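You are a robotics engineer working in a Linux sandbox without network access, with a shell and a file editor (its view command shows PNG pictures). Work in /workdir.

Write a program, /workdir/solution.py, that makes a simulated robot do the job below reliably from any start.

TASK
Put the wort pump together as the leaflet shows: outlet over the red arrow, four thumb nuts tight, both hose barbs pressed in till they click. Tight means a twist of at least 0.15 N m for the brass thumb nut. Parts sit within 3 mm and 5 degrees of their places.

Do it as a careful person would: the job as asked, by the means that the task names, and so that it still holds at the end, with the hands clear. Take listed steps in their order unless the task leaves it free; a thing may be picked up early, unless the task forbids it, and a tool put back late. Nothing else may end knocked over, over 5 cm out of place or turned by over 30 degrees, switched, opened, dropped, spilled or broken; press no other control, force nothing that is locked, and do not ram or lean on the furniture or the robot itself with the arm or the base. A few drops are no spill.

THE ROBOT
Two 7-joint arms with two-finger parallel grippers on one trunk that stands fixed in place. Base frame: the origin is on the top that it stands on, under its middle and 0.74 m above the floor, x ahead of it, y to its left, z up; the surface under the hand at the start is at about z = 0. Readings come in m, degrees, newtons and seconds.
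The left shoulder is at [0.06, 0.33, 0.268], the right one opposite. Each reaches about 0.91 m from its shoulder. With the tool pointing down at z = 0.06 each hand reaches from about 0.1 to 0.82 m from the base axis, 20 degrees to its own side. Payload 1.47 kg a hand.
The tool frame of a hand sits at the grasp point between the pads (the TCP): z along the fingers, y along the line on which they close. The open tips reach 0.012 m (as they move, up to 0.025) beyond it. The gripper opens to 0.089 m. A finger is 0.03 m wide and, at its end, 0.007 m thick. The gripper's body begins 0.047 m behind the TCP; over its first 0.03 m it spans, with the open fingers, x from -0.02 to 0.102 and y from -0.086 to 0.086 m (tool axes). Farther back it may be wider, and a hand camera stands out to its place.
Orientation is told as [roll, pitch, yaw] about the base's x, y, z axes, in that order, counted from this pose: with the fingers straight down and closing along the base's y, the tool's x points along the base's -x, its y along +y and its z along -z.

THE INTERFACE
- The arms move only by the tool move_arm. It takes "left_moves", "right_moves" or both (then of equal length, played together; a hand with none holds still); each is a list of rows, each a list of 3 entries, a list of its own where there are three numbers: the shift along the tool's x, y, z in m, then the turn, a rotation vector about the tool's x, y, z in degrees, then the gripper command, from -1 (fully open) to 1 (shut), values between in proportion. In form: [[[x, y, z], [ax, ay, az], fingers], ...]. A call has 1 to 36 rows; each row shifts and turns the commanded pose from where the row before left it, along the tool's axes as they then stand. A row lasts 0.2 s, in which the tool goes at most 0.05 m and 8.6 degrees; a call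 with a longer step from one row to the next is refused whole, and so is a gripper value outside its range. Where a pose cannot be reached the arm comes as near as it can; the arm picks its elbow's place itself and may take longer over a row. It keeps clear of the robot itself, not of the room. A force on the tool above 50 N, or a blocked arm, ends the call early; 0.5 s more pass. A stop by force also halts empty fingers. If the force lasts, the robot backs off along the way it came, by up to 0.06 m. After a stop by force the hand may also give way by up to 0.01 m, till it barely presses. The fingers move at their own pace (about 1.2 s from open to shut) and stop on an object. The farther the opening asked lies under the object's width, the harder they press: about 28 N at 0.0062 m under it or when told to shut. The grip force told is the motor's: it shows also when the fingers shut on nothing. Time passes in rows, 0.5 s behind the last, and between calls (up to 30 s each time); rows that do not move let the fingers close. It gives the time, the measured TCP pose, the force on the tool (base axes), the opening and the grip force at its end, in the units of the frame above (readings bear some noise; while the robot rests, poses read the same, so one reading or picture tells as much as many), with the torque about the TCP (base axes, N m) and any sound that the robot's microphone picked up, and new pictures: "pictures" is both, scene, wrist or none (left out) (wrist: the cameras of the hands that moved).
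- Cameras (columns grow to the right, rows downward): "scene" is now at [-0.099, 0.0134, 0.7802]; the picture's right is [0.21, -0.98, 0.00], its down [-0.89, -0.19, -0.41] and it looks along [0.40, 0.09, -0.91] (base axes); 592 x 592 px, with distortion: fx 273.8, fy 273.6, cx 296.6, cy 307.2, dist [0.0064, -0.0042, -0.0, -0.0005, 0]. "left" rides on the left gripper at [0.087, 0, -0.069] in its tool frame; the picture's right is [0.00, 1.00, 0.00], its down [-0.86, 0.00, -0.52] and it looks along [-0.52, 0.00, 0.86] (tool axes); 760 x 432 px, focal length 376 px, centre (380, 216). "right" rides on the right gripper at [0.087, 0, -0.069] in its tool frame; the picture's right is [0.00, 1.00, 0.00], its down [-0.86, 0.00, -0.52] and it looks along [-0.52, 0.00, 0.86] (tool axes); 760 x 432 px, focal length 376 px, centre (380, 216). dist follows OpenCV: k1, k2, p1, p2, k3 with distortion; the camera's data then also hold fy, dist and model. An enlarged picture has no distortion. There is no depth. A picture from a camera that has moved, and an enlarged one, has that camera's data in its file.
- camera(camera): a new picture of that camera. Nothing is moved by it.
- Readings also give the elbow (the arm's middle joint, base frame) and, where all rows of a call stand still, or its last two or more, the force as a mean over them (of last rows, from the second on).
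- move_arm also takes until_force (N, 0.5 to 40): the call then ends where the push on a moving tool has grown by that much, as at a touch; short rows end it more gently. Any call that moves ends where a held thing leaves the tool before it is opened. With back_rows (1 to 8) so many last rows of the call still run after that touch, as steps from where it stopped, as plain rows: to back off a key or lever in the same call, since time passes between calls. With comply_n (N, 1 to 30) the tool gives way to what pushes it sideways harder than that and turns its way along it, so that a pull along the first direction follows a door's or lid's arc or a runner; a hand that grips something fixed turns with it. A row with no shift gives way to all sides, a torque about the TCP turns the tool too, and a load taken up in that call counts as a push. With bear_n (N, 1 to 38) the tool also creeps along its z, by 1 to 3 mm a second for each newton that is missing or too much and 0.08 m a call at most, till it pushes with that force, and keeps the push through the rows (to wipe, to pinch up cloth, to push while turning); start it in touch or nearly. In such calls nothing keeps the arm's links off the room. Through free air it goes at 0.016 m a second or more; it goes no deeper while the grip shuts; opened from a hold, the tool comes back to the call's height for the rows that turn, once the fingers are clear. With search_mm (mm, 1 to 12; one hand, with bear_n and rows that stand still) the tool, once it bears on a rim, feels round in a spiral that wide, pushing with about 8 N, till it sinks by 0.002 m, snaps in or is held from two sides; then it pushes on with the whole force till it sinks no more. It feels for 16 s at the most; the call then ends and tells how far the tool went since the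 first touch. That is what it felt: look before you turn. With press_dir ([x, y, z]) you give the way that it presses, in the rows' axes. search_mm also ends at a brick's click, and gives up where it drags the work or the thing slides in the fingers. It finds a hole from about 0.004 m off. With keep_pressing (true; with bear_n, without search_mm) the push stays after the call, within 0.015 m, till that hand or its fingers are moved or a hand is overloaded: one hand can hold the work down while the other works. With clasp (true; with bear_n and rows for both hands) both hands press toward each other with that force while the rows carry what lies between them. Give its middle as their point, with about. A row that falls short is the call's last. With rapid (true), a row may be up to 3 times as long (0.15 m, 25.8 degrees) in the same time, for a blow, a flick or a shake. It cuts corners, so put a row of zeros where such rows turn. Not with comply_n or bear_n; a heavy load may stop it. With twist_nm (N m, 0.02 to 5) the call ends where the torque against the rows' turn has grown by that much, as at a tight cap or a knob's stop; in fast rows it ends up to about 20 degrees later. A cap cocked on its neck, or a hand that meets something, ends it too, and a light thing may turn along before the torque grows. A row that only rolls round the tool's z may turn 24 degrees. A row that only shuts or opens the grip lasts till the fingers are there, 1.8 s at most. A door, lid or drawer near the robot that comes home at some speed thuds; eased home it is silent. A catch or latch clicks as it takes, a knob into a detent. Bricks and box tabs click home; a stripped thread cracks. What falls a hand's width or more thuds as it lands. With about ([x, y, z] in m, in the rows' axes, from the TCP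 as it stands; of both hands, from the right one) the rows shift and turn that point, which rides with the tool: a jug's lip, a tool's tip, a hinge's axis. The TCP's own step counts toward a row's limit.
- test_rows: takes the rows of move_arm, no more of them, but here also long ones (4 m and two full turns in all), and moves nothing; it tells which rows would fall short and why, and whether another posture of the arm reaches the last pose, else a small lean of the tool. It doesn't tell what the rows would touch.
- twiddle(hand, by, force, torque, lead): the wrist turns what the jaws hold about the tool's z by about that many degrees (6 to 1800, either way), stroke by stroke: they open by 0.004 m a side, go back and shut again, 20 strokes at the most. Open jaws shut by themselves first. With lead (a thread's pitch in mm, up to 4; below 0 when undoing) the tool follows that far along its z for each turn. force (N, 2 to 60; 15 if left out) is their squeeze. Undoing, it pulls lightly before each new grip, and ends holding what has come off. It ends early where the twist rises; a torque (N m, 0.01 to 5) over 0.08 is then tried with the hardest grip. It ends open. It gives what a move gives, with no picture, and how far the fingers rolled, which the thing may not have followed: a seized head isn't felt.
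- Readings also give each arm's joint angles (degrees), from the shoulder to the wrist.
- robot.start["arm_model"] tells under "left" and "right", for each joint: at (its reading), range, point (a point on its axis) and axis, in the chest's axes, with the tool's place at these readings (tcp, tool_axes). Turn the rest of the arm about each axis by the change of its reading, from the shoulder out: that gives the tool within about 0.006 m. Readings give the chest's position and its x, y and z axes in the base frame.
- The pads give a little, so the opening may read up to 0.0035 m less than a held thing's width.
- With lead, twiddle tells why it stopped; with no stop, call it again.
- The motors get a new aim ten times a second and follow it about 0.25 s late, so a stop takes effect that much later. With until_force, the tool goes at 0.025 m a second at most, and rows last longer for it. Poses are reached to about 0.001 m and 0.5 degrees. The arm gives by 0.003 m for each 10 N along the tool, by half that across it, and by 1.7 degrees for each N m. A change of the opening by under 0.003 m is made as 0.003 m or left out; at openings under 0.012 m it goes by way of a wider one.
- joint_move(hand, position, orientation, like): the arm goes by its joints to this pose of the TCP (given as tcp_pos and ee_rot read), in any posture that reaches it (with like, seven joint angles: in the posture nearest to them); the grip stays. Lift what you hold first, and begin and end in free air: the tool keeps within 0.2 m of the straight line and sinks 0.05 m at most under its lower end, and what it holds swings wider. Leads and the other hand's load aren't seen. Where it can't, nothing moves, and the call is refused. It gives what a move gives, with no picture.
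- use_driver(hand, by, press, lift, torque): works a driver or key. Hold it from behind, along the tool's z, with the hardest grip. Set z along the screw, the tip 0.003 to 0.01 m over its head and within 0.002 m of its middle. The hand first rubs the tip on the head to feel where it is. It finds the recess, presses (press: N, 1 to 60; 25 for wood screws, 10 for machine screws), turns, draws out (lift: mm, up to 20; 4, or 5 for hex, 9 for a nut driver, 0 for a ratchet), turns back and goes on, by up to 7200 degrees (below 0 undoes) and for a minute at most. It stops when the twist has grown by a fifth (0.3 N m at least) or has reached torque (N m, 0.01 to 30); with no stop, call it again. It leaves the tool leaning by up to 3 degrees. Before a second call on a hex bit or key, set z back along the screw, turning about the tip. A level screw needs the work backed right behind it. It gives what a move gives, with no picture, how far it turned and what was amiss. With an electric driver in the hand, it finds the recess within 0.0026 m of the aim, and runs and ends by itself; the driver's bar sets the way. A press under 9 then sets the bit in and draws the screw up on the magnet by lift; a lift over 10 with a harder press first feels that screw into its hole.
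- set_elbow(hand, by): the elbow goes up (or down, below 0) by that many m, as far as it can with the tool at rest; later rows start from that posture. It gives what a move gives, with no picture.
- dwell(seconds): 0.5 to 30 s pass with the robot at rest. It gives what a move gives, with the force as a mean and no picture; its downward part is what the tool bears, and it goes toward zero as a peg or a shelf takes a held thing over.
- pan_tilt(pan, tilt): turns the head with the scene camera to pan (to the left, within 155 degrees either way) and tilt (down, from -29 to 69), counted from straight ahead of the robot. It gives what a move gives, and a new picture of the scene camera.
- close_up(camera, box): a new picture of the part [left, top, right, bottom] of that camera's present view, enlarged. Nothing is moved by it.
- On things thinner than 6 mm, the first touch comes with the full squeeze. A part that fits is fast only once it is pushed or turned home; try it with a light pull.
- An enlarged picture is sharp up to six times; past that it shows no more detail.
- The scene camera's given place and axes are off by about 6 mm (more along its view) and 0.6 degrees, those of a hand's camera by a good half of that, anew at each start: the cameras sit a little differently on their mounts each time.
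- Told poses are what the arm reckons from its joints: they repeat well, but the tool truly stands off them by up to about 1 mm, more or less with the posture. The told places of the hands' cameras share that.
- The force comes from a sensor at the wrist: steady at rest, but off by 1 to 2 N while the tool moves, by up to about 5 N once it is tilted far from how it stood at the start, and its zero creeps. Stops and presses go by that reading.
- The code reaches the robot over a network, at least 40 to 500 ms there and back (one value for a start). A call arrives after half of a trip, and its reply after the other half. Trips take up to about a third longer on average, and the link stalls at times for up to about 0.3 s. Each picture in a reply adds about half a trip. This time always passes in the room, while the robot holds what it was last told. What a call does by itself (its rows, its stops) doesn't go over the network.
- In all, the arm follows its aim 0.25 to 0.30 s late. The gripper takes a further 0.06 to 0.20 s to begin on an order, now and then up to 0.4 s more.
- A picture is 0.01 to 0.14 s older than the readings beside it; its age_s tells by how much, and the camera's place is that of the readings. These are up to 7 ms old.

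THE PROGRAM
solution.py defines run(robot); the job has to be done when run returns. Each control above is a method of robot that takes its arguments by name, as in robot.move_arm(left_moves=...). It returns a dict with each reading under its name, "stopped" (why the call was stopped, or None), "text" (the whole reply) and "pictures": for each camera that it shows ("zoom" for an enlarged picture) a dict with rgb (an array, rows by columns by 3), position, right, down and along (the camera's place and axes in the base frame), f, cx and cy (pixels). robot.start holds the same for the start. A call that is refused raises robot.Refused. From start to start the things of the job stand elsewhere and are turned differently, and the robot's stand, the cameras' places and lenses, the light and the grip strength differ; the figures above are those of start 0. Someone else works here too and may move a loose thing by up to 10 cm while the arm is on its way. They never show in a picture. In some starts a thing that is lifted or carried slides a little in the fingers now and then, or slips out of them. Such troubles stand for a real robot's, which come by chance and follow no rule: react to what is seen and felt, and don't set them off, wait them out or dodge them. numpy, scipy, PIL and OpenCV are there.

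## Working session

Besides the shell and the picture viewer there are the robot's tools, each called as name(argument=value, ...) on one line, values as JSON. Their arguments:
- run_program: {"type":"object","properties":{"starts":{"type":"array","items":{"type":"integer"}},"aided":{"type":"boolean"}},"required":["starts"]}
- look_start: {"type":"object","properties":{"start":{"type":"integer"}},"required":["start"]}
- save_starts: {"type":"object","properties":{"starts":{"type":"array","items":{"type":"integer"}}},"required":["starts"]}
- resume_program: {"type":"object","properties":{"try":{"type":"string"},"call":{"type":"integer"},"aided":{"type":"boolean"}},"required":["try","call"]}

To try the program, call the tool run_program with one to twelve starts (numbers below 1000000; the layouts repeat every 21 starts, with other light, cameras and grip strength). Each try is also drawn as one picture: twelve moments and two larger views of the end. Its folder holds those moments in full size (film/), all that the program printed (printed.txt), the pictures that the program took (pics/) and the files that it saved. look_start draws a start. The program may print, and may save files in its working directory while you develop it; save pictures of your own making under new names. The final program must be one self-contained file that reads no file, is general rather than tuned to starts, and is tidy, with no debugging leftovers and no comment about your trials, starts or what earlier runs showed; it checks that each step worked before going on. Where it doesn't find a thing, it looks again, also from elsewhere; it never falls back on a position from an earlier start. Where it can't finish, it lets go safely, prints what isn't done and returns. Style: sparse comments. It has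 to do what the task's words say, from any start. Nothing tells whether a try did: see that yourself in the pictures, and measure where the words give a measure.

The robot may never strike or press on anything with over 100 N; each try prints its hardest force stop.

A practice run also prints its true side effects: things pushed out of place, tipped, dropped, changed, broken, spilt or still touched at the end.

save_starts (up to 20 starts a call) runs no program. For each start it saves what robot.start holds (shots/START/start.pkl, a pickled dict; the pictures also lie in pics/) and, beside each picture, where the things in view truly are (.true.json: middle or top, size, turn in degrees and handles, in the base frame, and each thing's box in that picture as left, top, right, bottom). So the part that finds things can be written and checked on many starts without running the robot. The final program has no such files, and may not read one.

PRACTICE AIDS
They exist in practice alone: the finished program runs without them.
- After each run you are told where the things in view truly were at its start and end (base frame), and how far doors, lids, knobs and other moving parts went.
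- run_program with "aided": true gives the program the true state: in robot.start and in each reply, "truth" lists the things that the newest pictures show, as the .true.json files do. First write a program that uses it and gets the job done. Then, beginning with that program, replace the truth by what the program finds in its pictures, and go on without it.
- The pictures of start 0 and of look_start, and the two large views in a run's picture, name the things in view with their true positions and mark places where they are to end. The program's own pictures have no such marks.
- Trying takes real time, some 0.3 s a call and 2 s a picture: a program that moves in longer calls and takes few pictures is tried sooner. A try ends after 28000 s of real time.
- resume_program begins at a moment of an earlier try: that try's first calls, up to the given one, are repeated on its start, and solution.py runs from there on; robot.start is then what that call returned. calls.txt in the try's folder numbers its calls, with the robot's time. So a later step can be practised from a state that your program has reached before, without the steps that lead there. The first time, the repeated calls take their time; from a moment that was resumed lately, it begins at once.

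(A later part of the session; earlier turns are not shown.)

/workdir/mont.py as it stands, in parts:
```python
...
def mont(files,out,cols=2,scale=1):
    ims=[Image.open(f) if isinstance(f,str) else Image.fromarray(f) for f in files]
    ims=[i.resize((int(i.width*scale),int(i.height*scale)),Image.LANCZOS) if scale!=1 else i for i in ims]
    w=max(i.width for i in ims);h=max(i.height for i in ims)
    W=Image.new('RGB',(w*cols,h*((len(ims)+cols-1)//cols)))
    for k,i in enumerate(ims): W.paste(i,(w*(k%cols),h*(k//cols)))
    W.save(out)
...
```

```bash
cd /workdir && cat src/50_rig.py exp/dev.py exp/e4.py exp/t1.py mont.py; ls runs runs/007_start0 runs/007_start0/pics
```

```text
# ---------------------------------------------------------------- the robot

class Setback(Exception):
    """A step did not work; it may be tried again."""


class Hand:
    def __init__(self, name, start):
        self.name = name
        self.arm = Arm(start["arm_model"][name], np.array(start["chest position"]))
        self.aim = None
        self.opening = FULL_OPEN
        self.mount = np.eye(4)
        self.calibrated = False
        self.load = None
        self.hold = None


class Rig:
    """Motion and cameras, with the obstacles that are known so far."""

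    def __init__(self, robot):
        self.robot, self.state = robot, robot.start
        self.hands = [Hand(name, robot.start) for name in HANDS]
        for hand in self.hands:
            hand.aim = self.pose(hand)
        self.room, self.parts = [], []

    def call(self, control, **arguments):
        reply = getattr(self.robot, control)(**arguments)
        if "left_tcp_pos" in reply:
            self.state = reply
        return reply

    def read(self, hand, what):
        return np.array(self.state[f"{hand.name}_{what}"], float)

    def pose(self, hand):
        R = Rotation.from_euler("xyz", self.read(hand, "ee_rot"), degrees=True).as_matrix()
        return frame(R @ FINGERS_DOWN, self.read(hand, "tcp_pos"))

    def joints(self, hand):
        return self.read(hand, "joint angles")

    def width(self, hand):
        return float(self.read(hand, "width"))

    def other(self, hand):
        return self.hands[hand is self.hands[0]]

    def solids(self, without=None):
        near = [s for part in self.parts if part is not without for s in part.solids(0 if part.fitted else 0.002)]
        return self.room + CAMERA_MAST + near

    def balls(self, hand):
        """The hand as it is now, with what it holds."""
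        balls = hand_balls(max(self.width(hand), hand.opening))
        if hand.load:
            shape = hand.load.shape
            middle = apply(hand.hold, (0, 0, shape.height / 2))
            balls = np.vstack([balls, [*middle, np.hypot(1.6 * shape.radius, shape.height / 2)]])
        return balls

    def body(self, hand, q=None):
        return arm_balls(hand.arm, self.joints(hand)[None] if q is None else q, self.balls(hand))

    # ---- moves

    def line(self, hand, goal=None, opening=None, step=0.035, **options):
        """Move the tool straight to the goal frame."""
        goal = hand.aim if goal is None else goal
        hand.opening = hand.opening if opening is None else opening
        grip = float(np.interp(hand.opening, (0, 0.0079, 0.022, 0.0446, 0.067, FULL_OPEN), (1, 0.8, 0.5, 0, -0.5, -1)))
        shift = goal[:3, 3] - hand.aim[:3, 3]
        spin = Rotation.from_matrix(goal[:3, :3] @ hand.aim[:3, :3].T).as_rotvec()
        count = int(np.clip(np.ceil(max(np.linalg.norm(shift) / step, np.degrees(np.linalg.norm(spin)) / 7)), 1, 36))
        rows = []
        for i in range(count):
            R = Rotation.from_rotvec(spin * i / count).as_matrix() @ hand.aim[:3, :3]
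            rows.append([(R.T @ shift / count).tolist(), np.degrees(R.T @ spin / count).tolist(), grip])
        if options.pop("test", False):
            return "fall short" not in self.call("test_rows", **{hand.name + "_moves": rows})["text"]
        reply = self.call("move_arm", **{hand.name + "_moves": rows}, **options)
        now = self.pose(hand)
        lost = np.linalg.norm(now[:3, 3] - goal[:3, 3]) > 0.0025 or angle_between(now, goal) > 1.2
        hand.aim = now if reply["stopped"] or lost or "bear_n" in options else goal
        return reply

    def steer(self, hand, goal, **options):
        """Move so that the measured pose, which trails the commanded one a little, comes to the goal."""
        now = self.pose(hand)
        aim = frame(goal[:3, :3] @ now[:3, :3].T @ hand.aim[:3, :3], hand.aim[:3, 3] + goal[:3, 3] - now[:3, 3])
        return self.line(hand, aim, **options)

    def grip(self, hand, opening):
        return self.line(hand, opening=min(opening, FULL_OPEN))

    def gaps(self, hand, idle=None):
        """A function that gives the least gap around the whole arm for each posture."""
        balls, solids = self.balls(hand), self.solids() + [TABLE]
        other = self.body(self.other(hand), idle)
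        return lambda q: np.minimum(*arm_gaps(hand.arm, q, balls, solids, other))

    def travel(self, hand, q):
        """Go to a posture by way of free air."""
        if np.abs(q - self.joints(hand)).max() < 1:
            return
        route = find_route(hand.arm, self.joints(hand), q, self.gaps(hand))
        if route is None:
            raise Setback(f"no free way for the {hand.name} arm")
        for stop in route:
            start = self.joints(hand)
            legs = int(np.abs((stop - start)[:6]).max() // 70) + 1
            for posture in np.linspace(start, stop, legs + 1)[1:]:
                T = hand.arm.forward(posture)[2][0]
                angles = Rotation.from_matrix(T[:3, :3] @ FINGERS_DOWN).as_euler("xyz", degrees=True)
                try:
                    reply = self.call("joint_move", hand=hand.name, position=T[:3, 3].tolist(),
                                      orientation=angles.tolist(), like=posture.tolist())
                except self.robot.Refused as why:
                    raise Setback(f"the {hand.name} arm refused a move: {why}")
                hand.aim = self.pose(hand) if reply["stopped"] else T
                if reply["stopped"]:
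                    raise Setback(f"the {hand.name} arm stopped: {reply['stopped']}")

    def rests(self, hand):
        """Folded postures high above the bench, turned to various sides, that keep clear of the room."""
        q = np.array([(hand.arm.sense * turned, -45, 0, 115, 0, 110, 0) for turned in range(-120, 121, 15)], float)
        q[:, 6] = np.clip(self.joints(hand)[6], -120, 120)
        centres, radii = self.body(hand, q)
        return q[gap_to_solids(centres[:, 6:], radii[6:], self.room + CAMERA_MAST) > 0.035]

    def park(self, hand):
        rests = self.rests(hand)
        self.travel(hand, rests[np.argmin(np.abs(rests[:, 0]))])

    def make_way(self, hand, postures):
        """Turn the idle arm away, if it is too near to these postures of the working one."""
        idle = self.other(hand)
        centres, radii = self.body(hand, np.array(postures))
        options = np.vstack([self.joints(idle), self.rests(idle)])
        bodies, other_radii = self.body(idle, options)
        gaps = np.array([gap_between(centres, radii, b[None, 5:], other_radii[5:]).min() for b in bodies])
        if gaps[0] > min(0.09, gaps.max() - 0.005):
            return
        present = gap_between(bodies, other_radii, *self.body(hand))
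        merit = np.minimum(gaps, 0.12) - 1e-4 * np.abs(options[:, 0]) - (present < 0.02)
        self.travel(idle, options[1 + np.argmax(merit[1:])])

    # ---- cameras

    def look(self, hand, at=None, span=None):
        """A picture from a hand's camera, enlarged to show about span metres around a point if one is given."""
        if at is None:
            return View(self.call("camera", camera=hand.name)["pictures"][hand.name], hand.mount)
        whole = self.robot.start["pictures"][hand.name]
        size = np.array(whole["rgb"].shape[1::-1])
        across = np.array([0, 1.0, 0])
        camera = frame(np.c_[across, np.cross(CAMERA_LOOK, across), CAMERA_LOOK], CAMERA_AT)
        x, y, z = apply(inverse(self.pose(hand) @ camera @ hand.mount), at)
        z = max(z, 0.03)
        half = size / 2 / np.clip(size[1] * z / whole["f"] / span, 1, 6)
        middle = np.clip(size / 2 + whole["f"] * np.array([x, y]) / z, half, size - half)
        crop = [int(round(v)) for v in (*(middle - half), *(middle + half))]
        return View(self.call("close_up", camera=hand.name, box=crop)["pictures"]["zoom"], hand.mount)

    def look_from_head(self, whole, at, span):
        half = min(whole.size[0] / 2, span / 2 * whole.scale(at))
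        middle = np.clip(whole.project(at), half, whole.size - half)
        crop = [int(round(v)) for v in (*(middle - half), *(middle + half))]
        return View(self.call("close_up", camera="scene", box=crop)["pictures"]["zoom"])

    def map_room(self, view):
        self.bench = find_bench(view)
        self.leaflet = find_leaflet(view, self.bench)
        depth, half = BENCH[0], BENCH[1] / 2
        wall = box((0, -3, -1), (1, 3, 2), 0.018)
        beside = [box((-depth, s * (half + 0.35) - 0.3, -1), (0, s * (half + 0.35) + 0.3, 0.24)) for s in (1, -1)]
        sheet = box((0, -LEAFLET_WIDTH / 2, -0.01), (0.1, LEAFLET_WIDTH / 2, LEAFLET_SLANT), 0.009)
        self.room = [s.at(self.bench) for s in [wall] + beside] + [sheet.at(self.leaflet)]

import pickle as _pk, time as _tm, traceback as _tb
_LOG=[]; _OUT=open('out.txt','w'); _T0=_tm.time()
def dbg(*a): print(*a,file=_OUT,flush=True)
_call=Rig.call
def _logged(self,control,**kw):
    try: r=_call(self,control,**kw)
    except self.robot.Refused as e:
        dbg('   REFUSED',control,e); raise
    e=dict(control=control,kw=kw,text=r['text'],truth=r.get('truth'),state={k:v for k,v in self.state.items() if k not in('pictures','text','truth','arm_model')},mounts={h.name:h.mount.copy() for h in self.hands})
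    if r.get('pictures'): e['pics']={k:{a:b for a,b in p.items() if a!='rgb'} for k,p in r['pictures'].items()}
    _LOG.append(e)
    h=kw.get('hand') or ('left' if 'left_moves' in kw else 'right' if 'right_moves' in kw else None); s=self.state
    extra=' / '.join(l for l in r['text'].split('\n') if not l.startswith(('left_','right_','chest','head pan','clock','stops so far')))
    opts={k:v for k,v in kw.items() if not k.endswith('_moves') and k not in('hand','position','orientation','like')}
    if h and control!='test_rows': dbg(f'   {len(_LOG)} {control[:5]} {h[0]} t{s["clock"]}',s[h+'_tcp_pos'],s[h+'_ee_rot'],'F',s[h+'_wrist_force'],'w',s[h+'_width'],s[h+'_finger_force'],opts or '',extra[:260])
    else: dbg(f'   {len(_LOG)} {control}',opts or '',extra[:200] if control=='test_rows' else '')
    return r
Rig.call=_logged
def _save(robot): _pk.dump(dict(log=_LOG,start={k:v for k,v in robot.start.items() if k!='pictures'}),open('log.pkl','wb')); dbg('real',round(_tm.time()-_T0),'cpu',round(_tm.process_time()))
def run(robot):
    g=Rig(robot); v=View(robot.start['pictures']['scene']); g.map_room(v)
    g.room.append(box((-1,-1,0),(1,1,0.15)))
    try:
        for h in g.hands: g.park(h)
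        aim=apply(g.bench,(-0.45,0,0)); d=aim-v.eye
        r=g.call('pan_tilt',pan=heading(d),tilt=60); whole=View(r['pictures']['scene']); g.map_room(whole)
        for x in (-0.22,-0.62):
            for y in (0.36,0,-0.36):
                g.look_from_head(whole,apply(g.bench,(x,y,0)),0.5)
        g.room.append(box((-1,-1,0),(1,1,0.15)))
        for h,P in zip(g.hands,(((0.3,0.25),(0.1,0.1)),((0.3,-0.15),(0.05,-0.12)))):
            for p in P:
                goals=[frame(R,np.r_[p,0]-R@(CAMERA_AT+0.4*CAMERA_LOOK)) for y in range(0,360,30) for l in (0,15,30) for R in [tool_axes(y,l)]]
                i,q=h.arm.postures(goals,[0]); gap=g.gaps(h)(q)
                k=np.argmax(np.minimum(gap,0.05)-abs(q-g.joints(h)).max(1)*1e-4)
                g.travel(h,q[k]); g.look(h)
            g.park(h)
    except Exception: dbg(_tb.format_exc()); print('ERR')
    _save(robot)
import pickle,time,sys
sys.path.insert(0,'/workdir')
from mont import mont
for f in ('10_kin','20_shapes','30_space','40_vision'): exec(open(f'/workdir/src/{f}.py').read())
ims=[]
for n in range(20):
    s=pickle.load(open(f'/workdir/shots/{n}/start.pkl','rb')); v=View(s['pictures']['scene']); t=time.time()
    B=find_bench(v); Lf=find_leaflet(v,B); l=inverse(B)@Lf
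    print(n,round(heading(B[:3,0]),1),B[:2,3].round(3),l[:2,3].round(3),round(heading(l[:3,1])-90),round(time.time()-t,1),end=' | ')
    im=v.rgb.copy()
    cv2.polylines(im,[v.project(apply(B,[(0,.6,0),(0,-.6,0),(-.85,-.6,0),(-.85,.6,0)])).astype(np.int32)],True,(255,0,255),1)
    cv2.polylines(im,[v.project(apply(Lf,[(0,.21,0),(0,-.21,0),(0,-.21,.3),(0,.21,.3)])).astype(np.int32)],True,(255,0,0),1)
    if n in(0,14):
      for h in HANDS:
        a=Arm(s['arm_model'][h],np.array(s['chest position'])); c,r=arm_balls(a,np.array([s[h+'_joint angles']]),hand_balls(0.089))
        for p,rr in zip(c[0],r): cv2.circle(im,tuple(v.project(p).astype(int)),int(rr*v.scale(p)),(0,0,255),1)
    ims.append(im)
mont([ims[i] for i in (0,14,3,9,15,16)],'/workdir/pics/a.png',3,0.9)
L=pickle.load(open('/workdir/runs/006_start6/log.pkl','rb')); ims=[]
s=pickle.load(open(f'/workdir/shots/6/start.pkl','rb'))
for i in (0,3):
    v=View(L[i]['pic']); im=v.rgb.copy()
    for h in HANDS:
        a=Arm(s['arm_model'][h],np.array(s['chest position'])); c,r=arm_balls(a,np.array([L[i]['state'][h+'_joint angles']]),hand_balls(L[i]['state'][h+'_width']))
        for p,rr in zip(c[0],r):
            if (p-v.eye)@v.T[:3,2]>0.15: cv2.circle(im,tuple(v.project(p).astype(int)),int(rr*v.scale(p)),(0,0,255),1)
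    ims.append(im[::-1,::-1].copy())
mont(ims,'/workdir/pics/b.png',2,1)
for n in range(20):
    s=pickle.load(open(f'/workdir/shots/{n}/start.pkl','rb'))
    for c in s['pictures']:
        rgb=s['pictures'][c]['rgb']; l=np.log(cv2.GaussianBlur(rgb.astype(np.float32),(0,0),1.0)+6); print((l[5,5,::2]-l[5,5,1]-chroma(rgb)[5,5]+BENCH_GREEN).round(2),end='')
import sys
from PIL import Image
def mont(files,out,cols=2,scale=1):
    ims=[Image.open(f) if isinstance(f,str) else Image.fromarray(f) for f in files]
    ims=[i.resize((int(i.width*scale),int(i.height*scale)),Image.LANCZOS) if scale!=1 else i for i in ims]
    w=max(i.width for i in ims);h=max(i.height for i in ims)
    W=Image.new('RGB',(w*cols,h*((len(ims)+cols-1)//cols)))
    for k,i in enumerate(ims): W.paste(i,(w*(k%cols),h*(k//cols)))
    W.save(out)
if __name__=='__main__': mont(sys.argv[4:],sys.argv[1],int(sys.argv[2]),float(sys.argv[3]))
runs:
002_start0
003_start14
004_start14
005_start14
006_start6
007_start0
007_start12
007_start16
007_start2
007_start22
007_start24
007_start26
007_start32
007_start4
007_start6

runs/007_start0:
calls.txt
film
film.png
log.pkl
out.txt
pics
printed.txt
solution.py

runs/007_start0/pics:
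000_left.json
000_left.png
000_right.json
000_right.png
000_scene.json
000_scene.png
003_scene.json
003_scene.png
004_zoom.json
004_zoom.png
005_zoom.json
005_zoom.png
006_zoom.json
006_zoom.png
007_zoom.json
007_zoom.png
008_zoom.json
008_zoom.png
009_zoom.json
009_zoom.png
012_left.json
012_left.png
014_left.json
014_left.png
018_right.json
018_right.png
021_right.json
021_right.png
```

```bash
cd /workdir && d=runs/007_start0/pics && python mont.py pics/a.png 3 0.85 $d/00[4-9]_zoom.png && python mont.py pics/b.png 2 1 $d/01*left.png $d/0[12]*right.png && cat runs/007_start0/out.txt | cut -c1-220; python -c "
import pickle
L=pickle.load(open('runs/007_start0/log.pkl','rb'))
for t in L['log'][2]['truth']: print(t)
"
```

```text
   1 joint l t2.7 [0.2614, 0.3296, 0.4551] [-0.1, 0.0, 60.1] F [0.2, 0.0, 0.0] w 0.0889 0.0  
   2 joint r t4.8 [0.2611, -0.33, 0.4554] [0.0, 0.0, -60.1] F [0.0, 0.1, 0.0] w 0.0889 0.0  
   3 pan_tilt {'pan': 22.774432719056964, 'tilt': 60} 
   4 close_up {'camera': 'scene', 'box': [255, 162, 380, 287]} 
   5 close_up {'camera': 'scene', 'box': [288, 221, 435, 368]} 
   6 close_up {'camera': 'scene', 'box': [335, 305, 514, 484]} 
   7 close_up {'camera': 'scene', 'box': [153, 186, 287, 320]} 
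   8 close_up {'camera': 'scene', 'box': [169, 255, 329, 415]} 
   9 close_up {'camera': 'scene', 'box': [193, 358, 391, 556]} 
   10 joint l t13.4 [0.3162, 0.2776, 0.2962] [0.3, 30.0, 60.2] F [0.8, -1.7, 0.6] w 0.0889 0.0  
   11 camera {'camera': 'left'} 
   12 joint l t16.3 [0.128, 0.1167, 0.2967] [-0.3, 29.9, 30.0] F [0.8, -0.7, 0.4] w 0.0889 0.1  
   13 camera {'camera': 'left'} 
   14 joint l t19.0 [0.2616, 0.3309, 0.4557] [-0.1, 0.1, 69.8] F [-0.2, -0.3, -0.2] w 0.0889 0.1  
   15 joint r t20.9 [0.2603, -0.1268, 0.2947] [-0.2, 15.0, -30.2] F [0.4, 0.3, 0.3] w 0.0889 0.0  
   16 camera {'camera': 'right'} 
   17 joint r t23.2 [0.0821, -0.1202, 0.2971] [-0.1, 29.6, 0.0] F [0.0, 0.2, 0.0] w 0.0889 0.0  
   18 camera {'camera': 'right'} 
   19 joint r t26.3 [0.2613, -0.3313, 0.4551] [0.0, 0.3, -60.2] F [0.2, -0.1, 0.0] w 0.0889 0.0  
real 49 cpu 3
{'name': 'pump motor', 'centre': [0.255, 0.157, 0.065], 'size': [0.15, 0.12, 0.13], 'yaw': 21.0, 'tilt': 0, 'foot_top_z': [0.0, 0.13]}
{'name': 'pump housing', 'centre': [0.437, 0.231, 0.025], 'size': [0.117, 0.088, 0.05], 'yaw': 52.0, 'tilt': 0, 'foot_top_z': [0.0, 0.05]}
{'name': 'thrust washer', 'centre': [0.12, -0.106, 0.039], 'size': [0.022, 0.022, 0.005], 'yaw': -135.0, 'tilt': 0, 'foot_top_z': [0.036, 0.041]}
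{'name': 'impeller', 'centre': [0.332, 0.41, 0.012], 'size': [0.04, 0.04, 0.023], 'yaw': -127.0, 'tilt': 0, 'foot_top_z': [0.0, 0.023]}
{'name': 'thrust washer', 'centre': [0.081, -0.067, 0.039], 'size': [0.022, 0.022, 0.005], 'yaw': -135.0, 'tilt': 0, 'foot_top_z': [0.036, 0.041]}
{'name': 'housing seal', 'centre': [0.177, -0.007, 0.039], 'size': [0.058, 0.058, 0.006], 'yaw': -135.0, 'tilt': 0, 'foot_top_z': [0.036, 0.042]}
{'name': 'pump cover', 'centre': [0.47, 0.421, 0.014], 'size': [0.088, 0.088, 0.028], 'yaw': -136.0, 'tilt': 0, 'foot_top_z': [0.0, 0.028]}
{'name': 'stud sleeve', 'centre': [0.513, 0.133, 0.009], 'size': [0.014, 0.014, 0.018], 'yaw': -30.0, 'tilt': 0, 'foot_top_z': [0.0, 0.018]}
{'name': 'stud sleeve', 'centre': [0.312, 0.335, 0.009], 'size': [0.014, 0.014, 0.018], 'yaw': 160.0, 'tilt': 0, 'foot_top_z': [0.0, 0.018]}
{'name': 'stud sleeve', 'centre': [0.21, 0.283, 0.009], 'size': [0.014, 0.014, 0.018], 'yaw': 180.0, 'tilt': 0, 'foot_top_z': [0.0, 0.018]}
{'name': 'stud sleeve', 'centre': [0.654, 0.263, 0.009], 'size': [0.014, 0.014, 0.018], 'yaw': -67.0, 'tilt': 0, 'foot_top_z': [0.0, 0.018]}
{'name': 'brass thumb nut', 'centre': [0.044, -0.171, 0.008], 'size': [0.023, 0.023, 0.016], 'yaw': 159.0, 'tilt': 0, 'foot_top_z': [0.0, 0.016]}
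{'name': 'brass thumb nut', 'centre': [0.347, 0.034, 0.008], 'size': [0.023, 0.023, 0.016], 'yaw': 60.0, 'tilt': 0, 'foot_top_z': [0.0, 0.016]}
{'name': 'brass thumb nut', 'centre': [0.157, -0.244, 0.008], 'size': [0.023, 0.023, 0.016], 'yaw': -118.0, 'tilt': 0, 'foot_top_z': [0.0, 0.016]}
{'name': 'brass thumb nut', 'centre': [-0.061, 0.092, 0.008], 'size': [0.023, 0.023, 0.016], 'yaw': -137.0, 'tilt': 0, 'foot_top_z': [0.0, 0.016]}
{'name': 'blue hose barb', 'centre': [0.237, -0.164, 0.011], 'size': [0.022, 0.022, 0.045], 'yaw': -10.0, 'tilt': 90, 'foot_top_z': [0.0, 0.022]}
```

View /workdir/runs/007_start0/pics/003_scene.png

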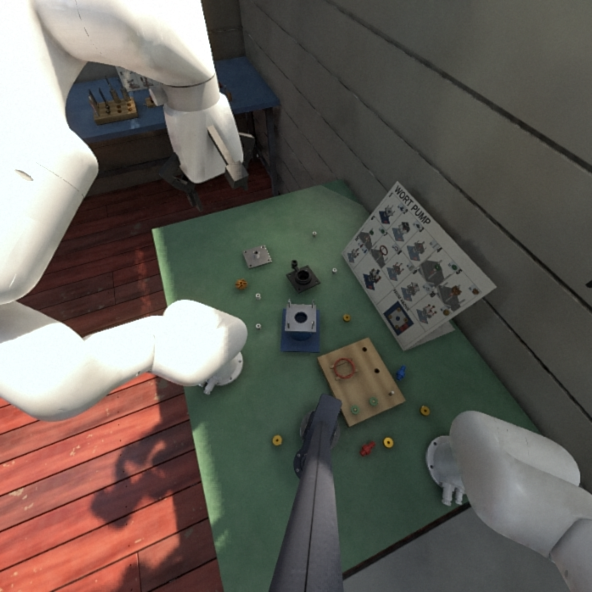

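View /workdir/pics/a.png

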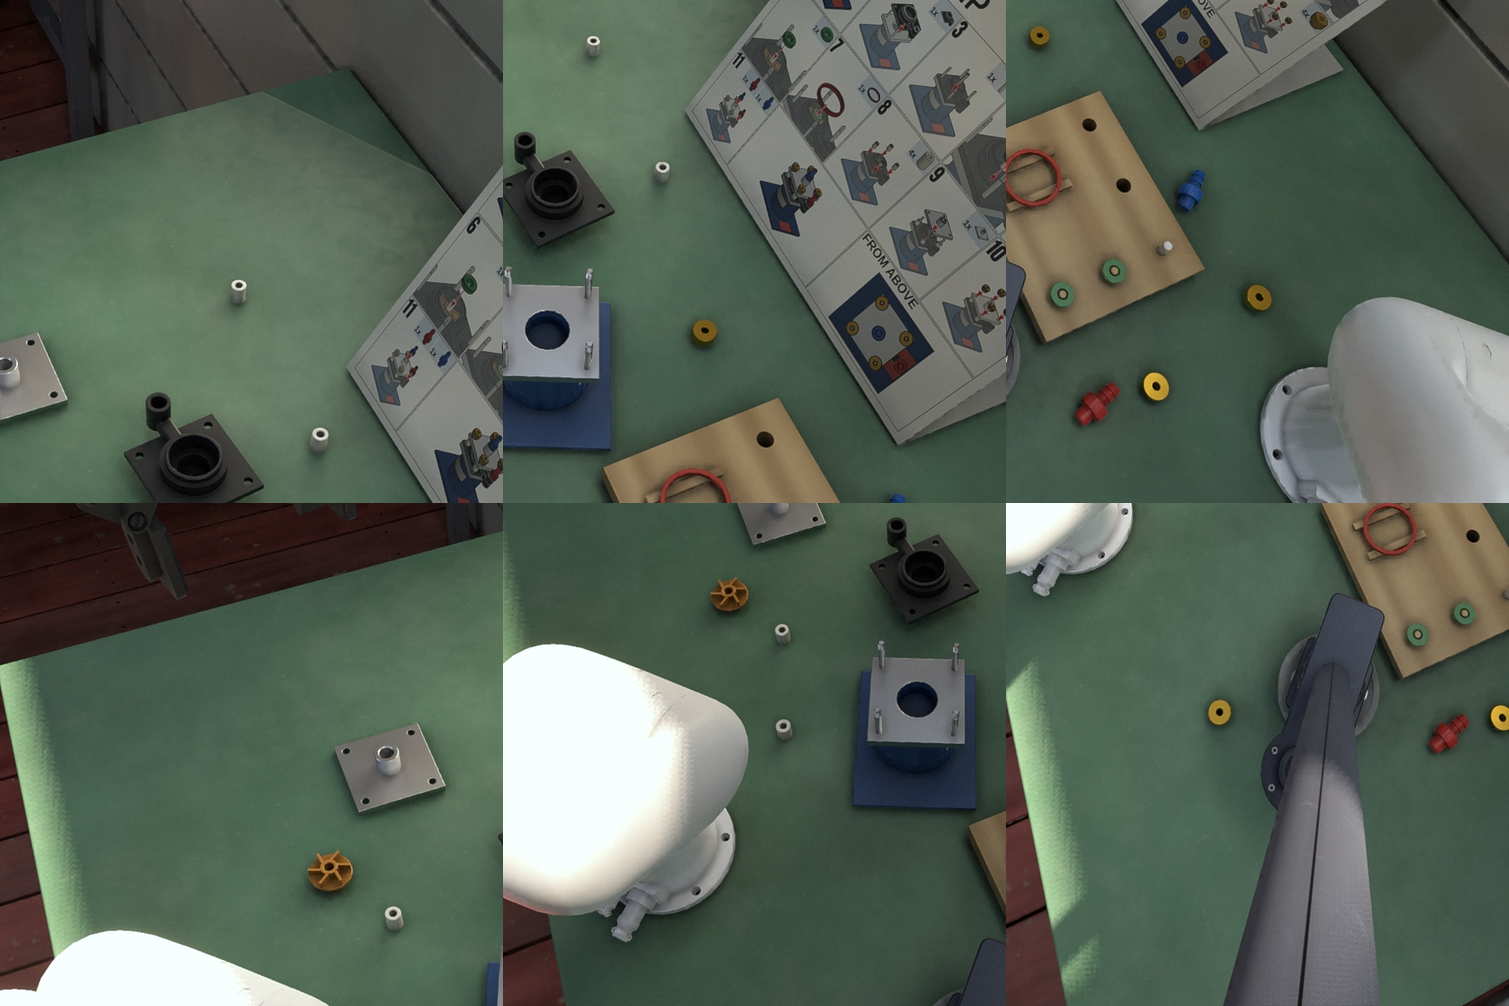

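View /workdir/pics/b.png

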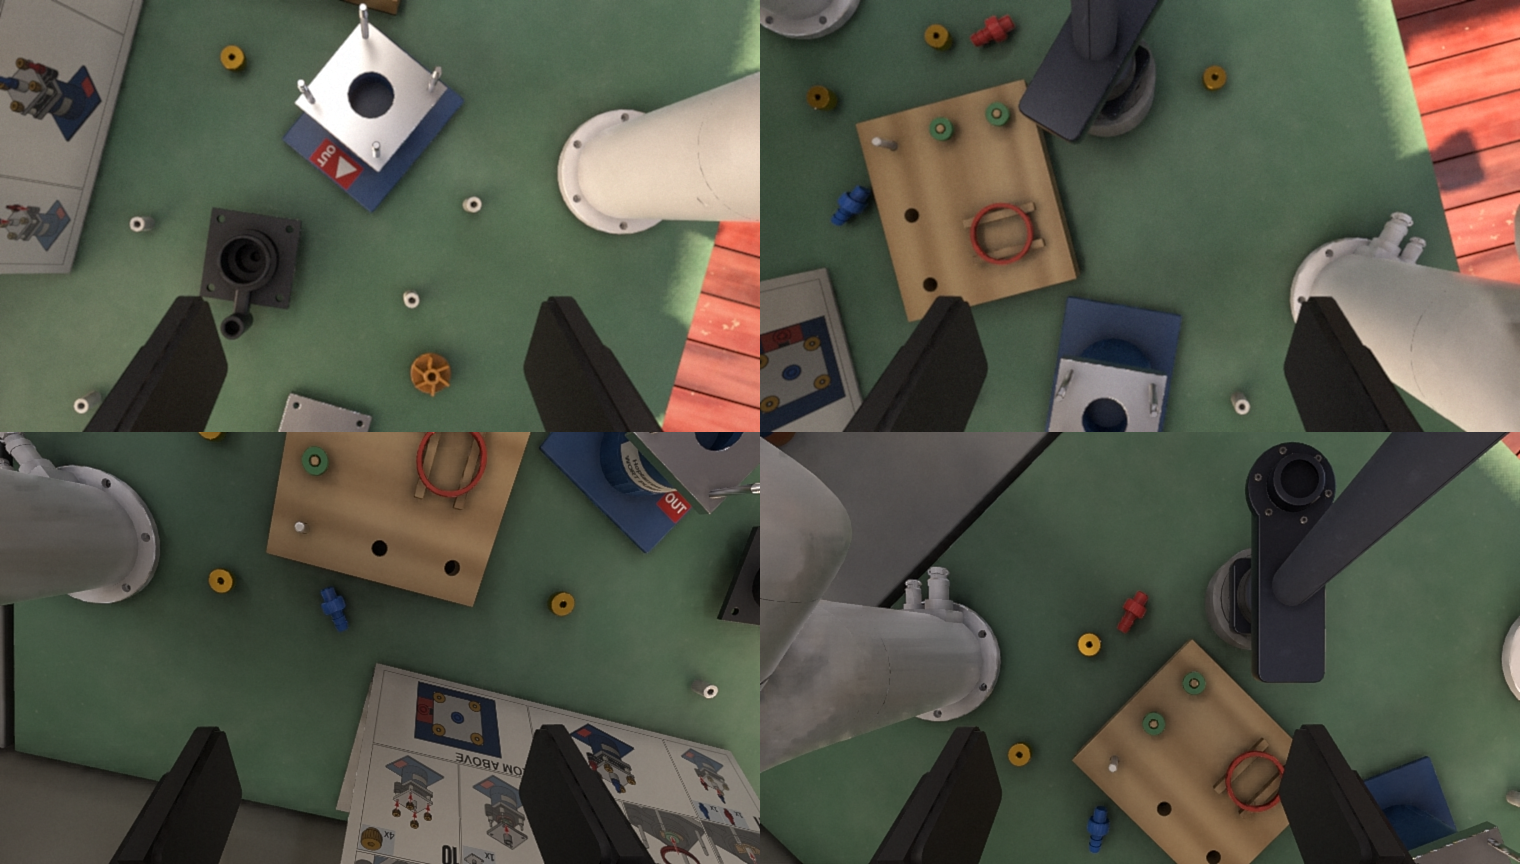

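```bash
cd /workdir && python mont.py pics/a.png 3 0.85 $(for n in 22 2 24 4 26 6 32 12 16; do ls runs/007_start$n/pics/*scene.png | tail -1; done) && python - <<'E'
import glob
from mont import mont
fs=[]
for n in (22,2,24,4,26,6,32,12,16):
    z=sorted(glob.glob(f'runs/007_start{n}/pics/*zoom.png')); fs+=z
mont(fs[:30],'pics/b.png',6,0.5); mont(fs[30:],'pics/c.png',6,0.5)
E
```

```text
(no output)
```

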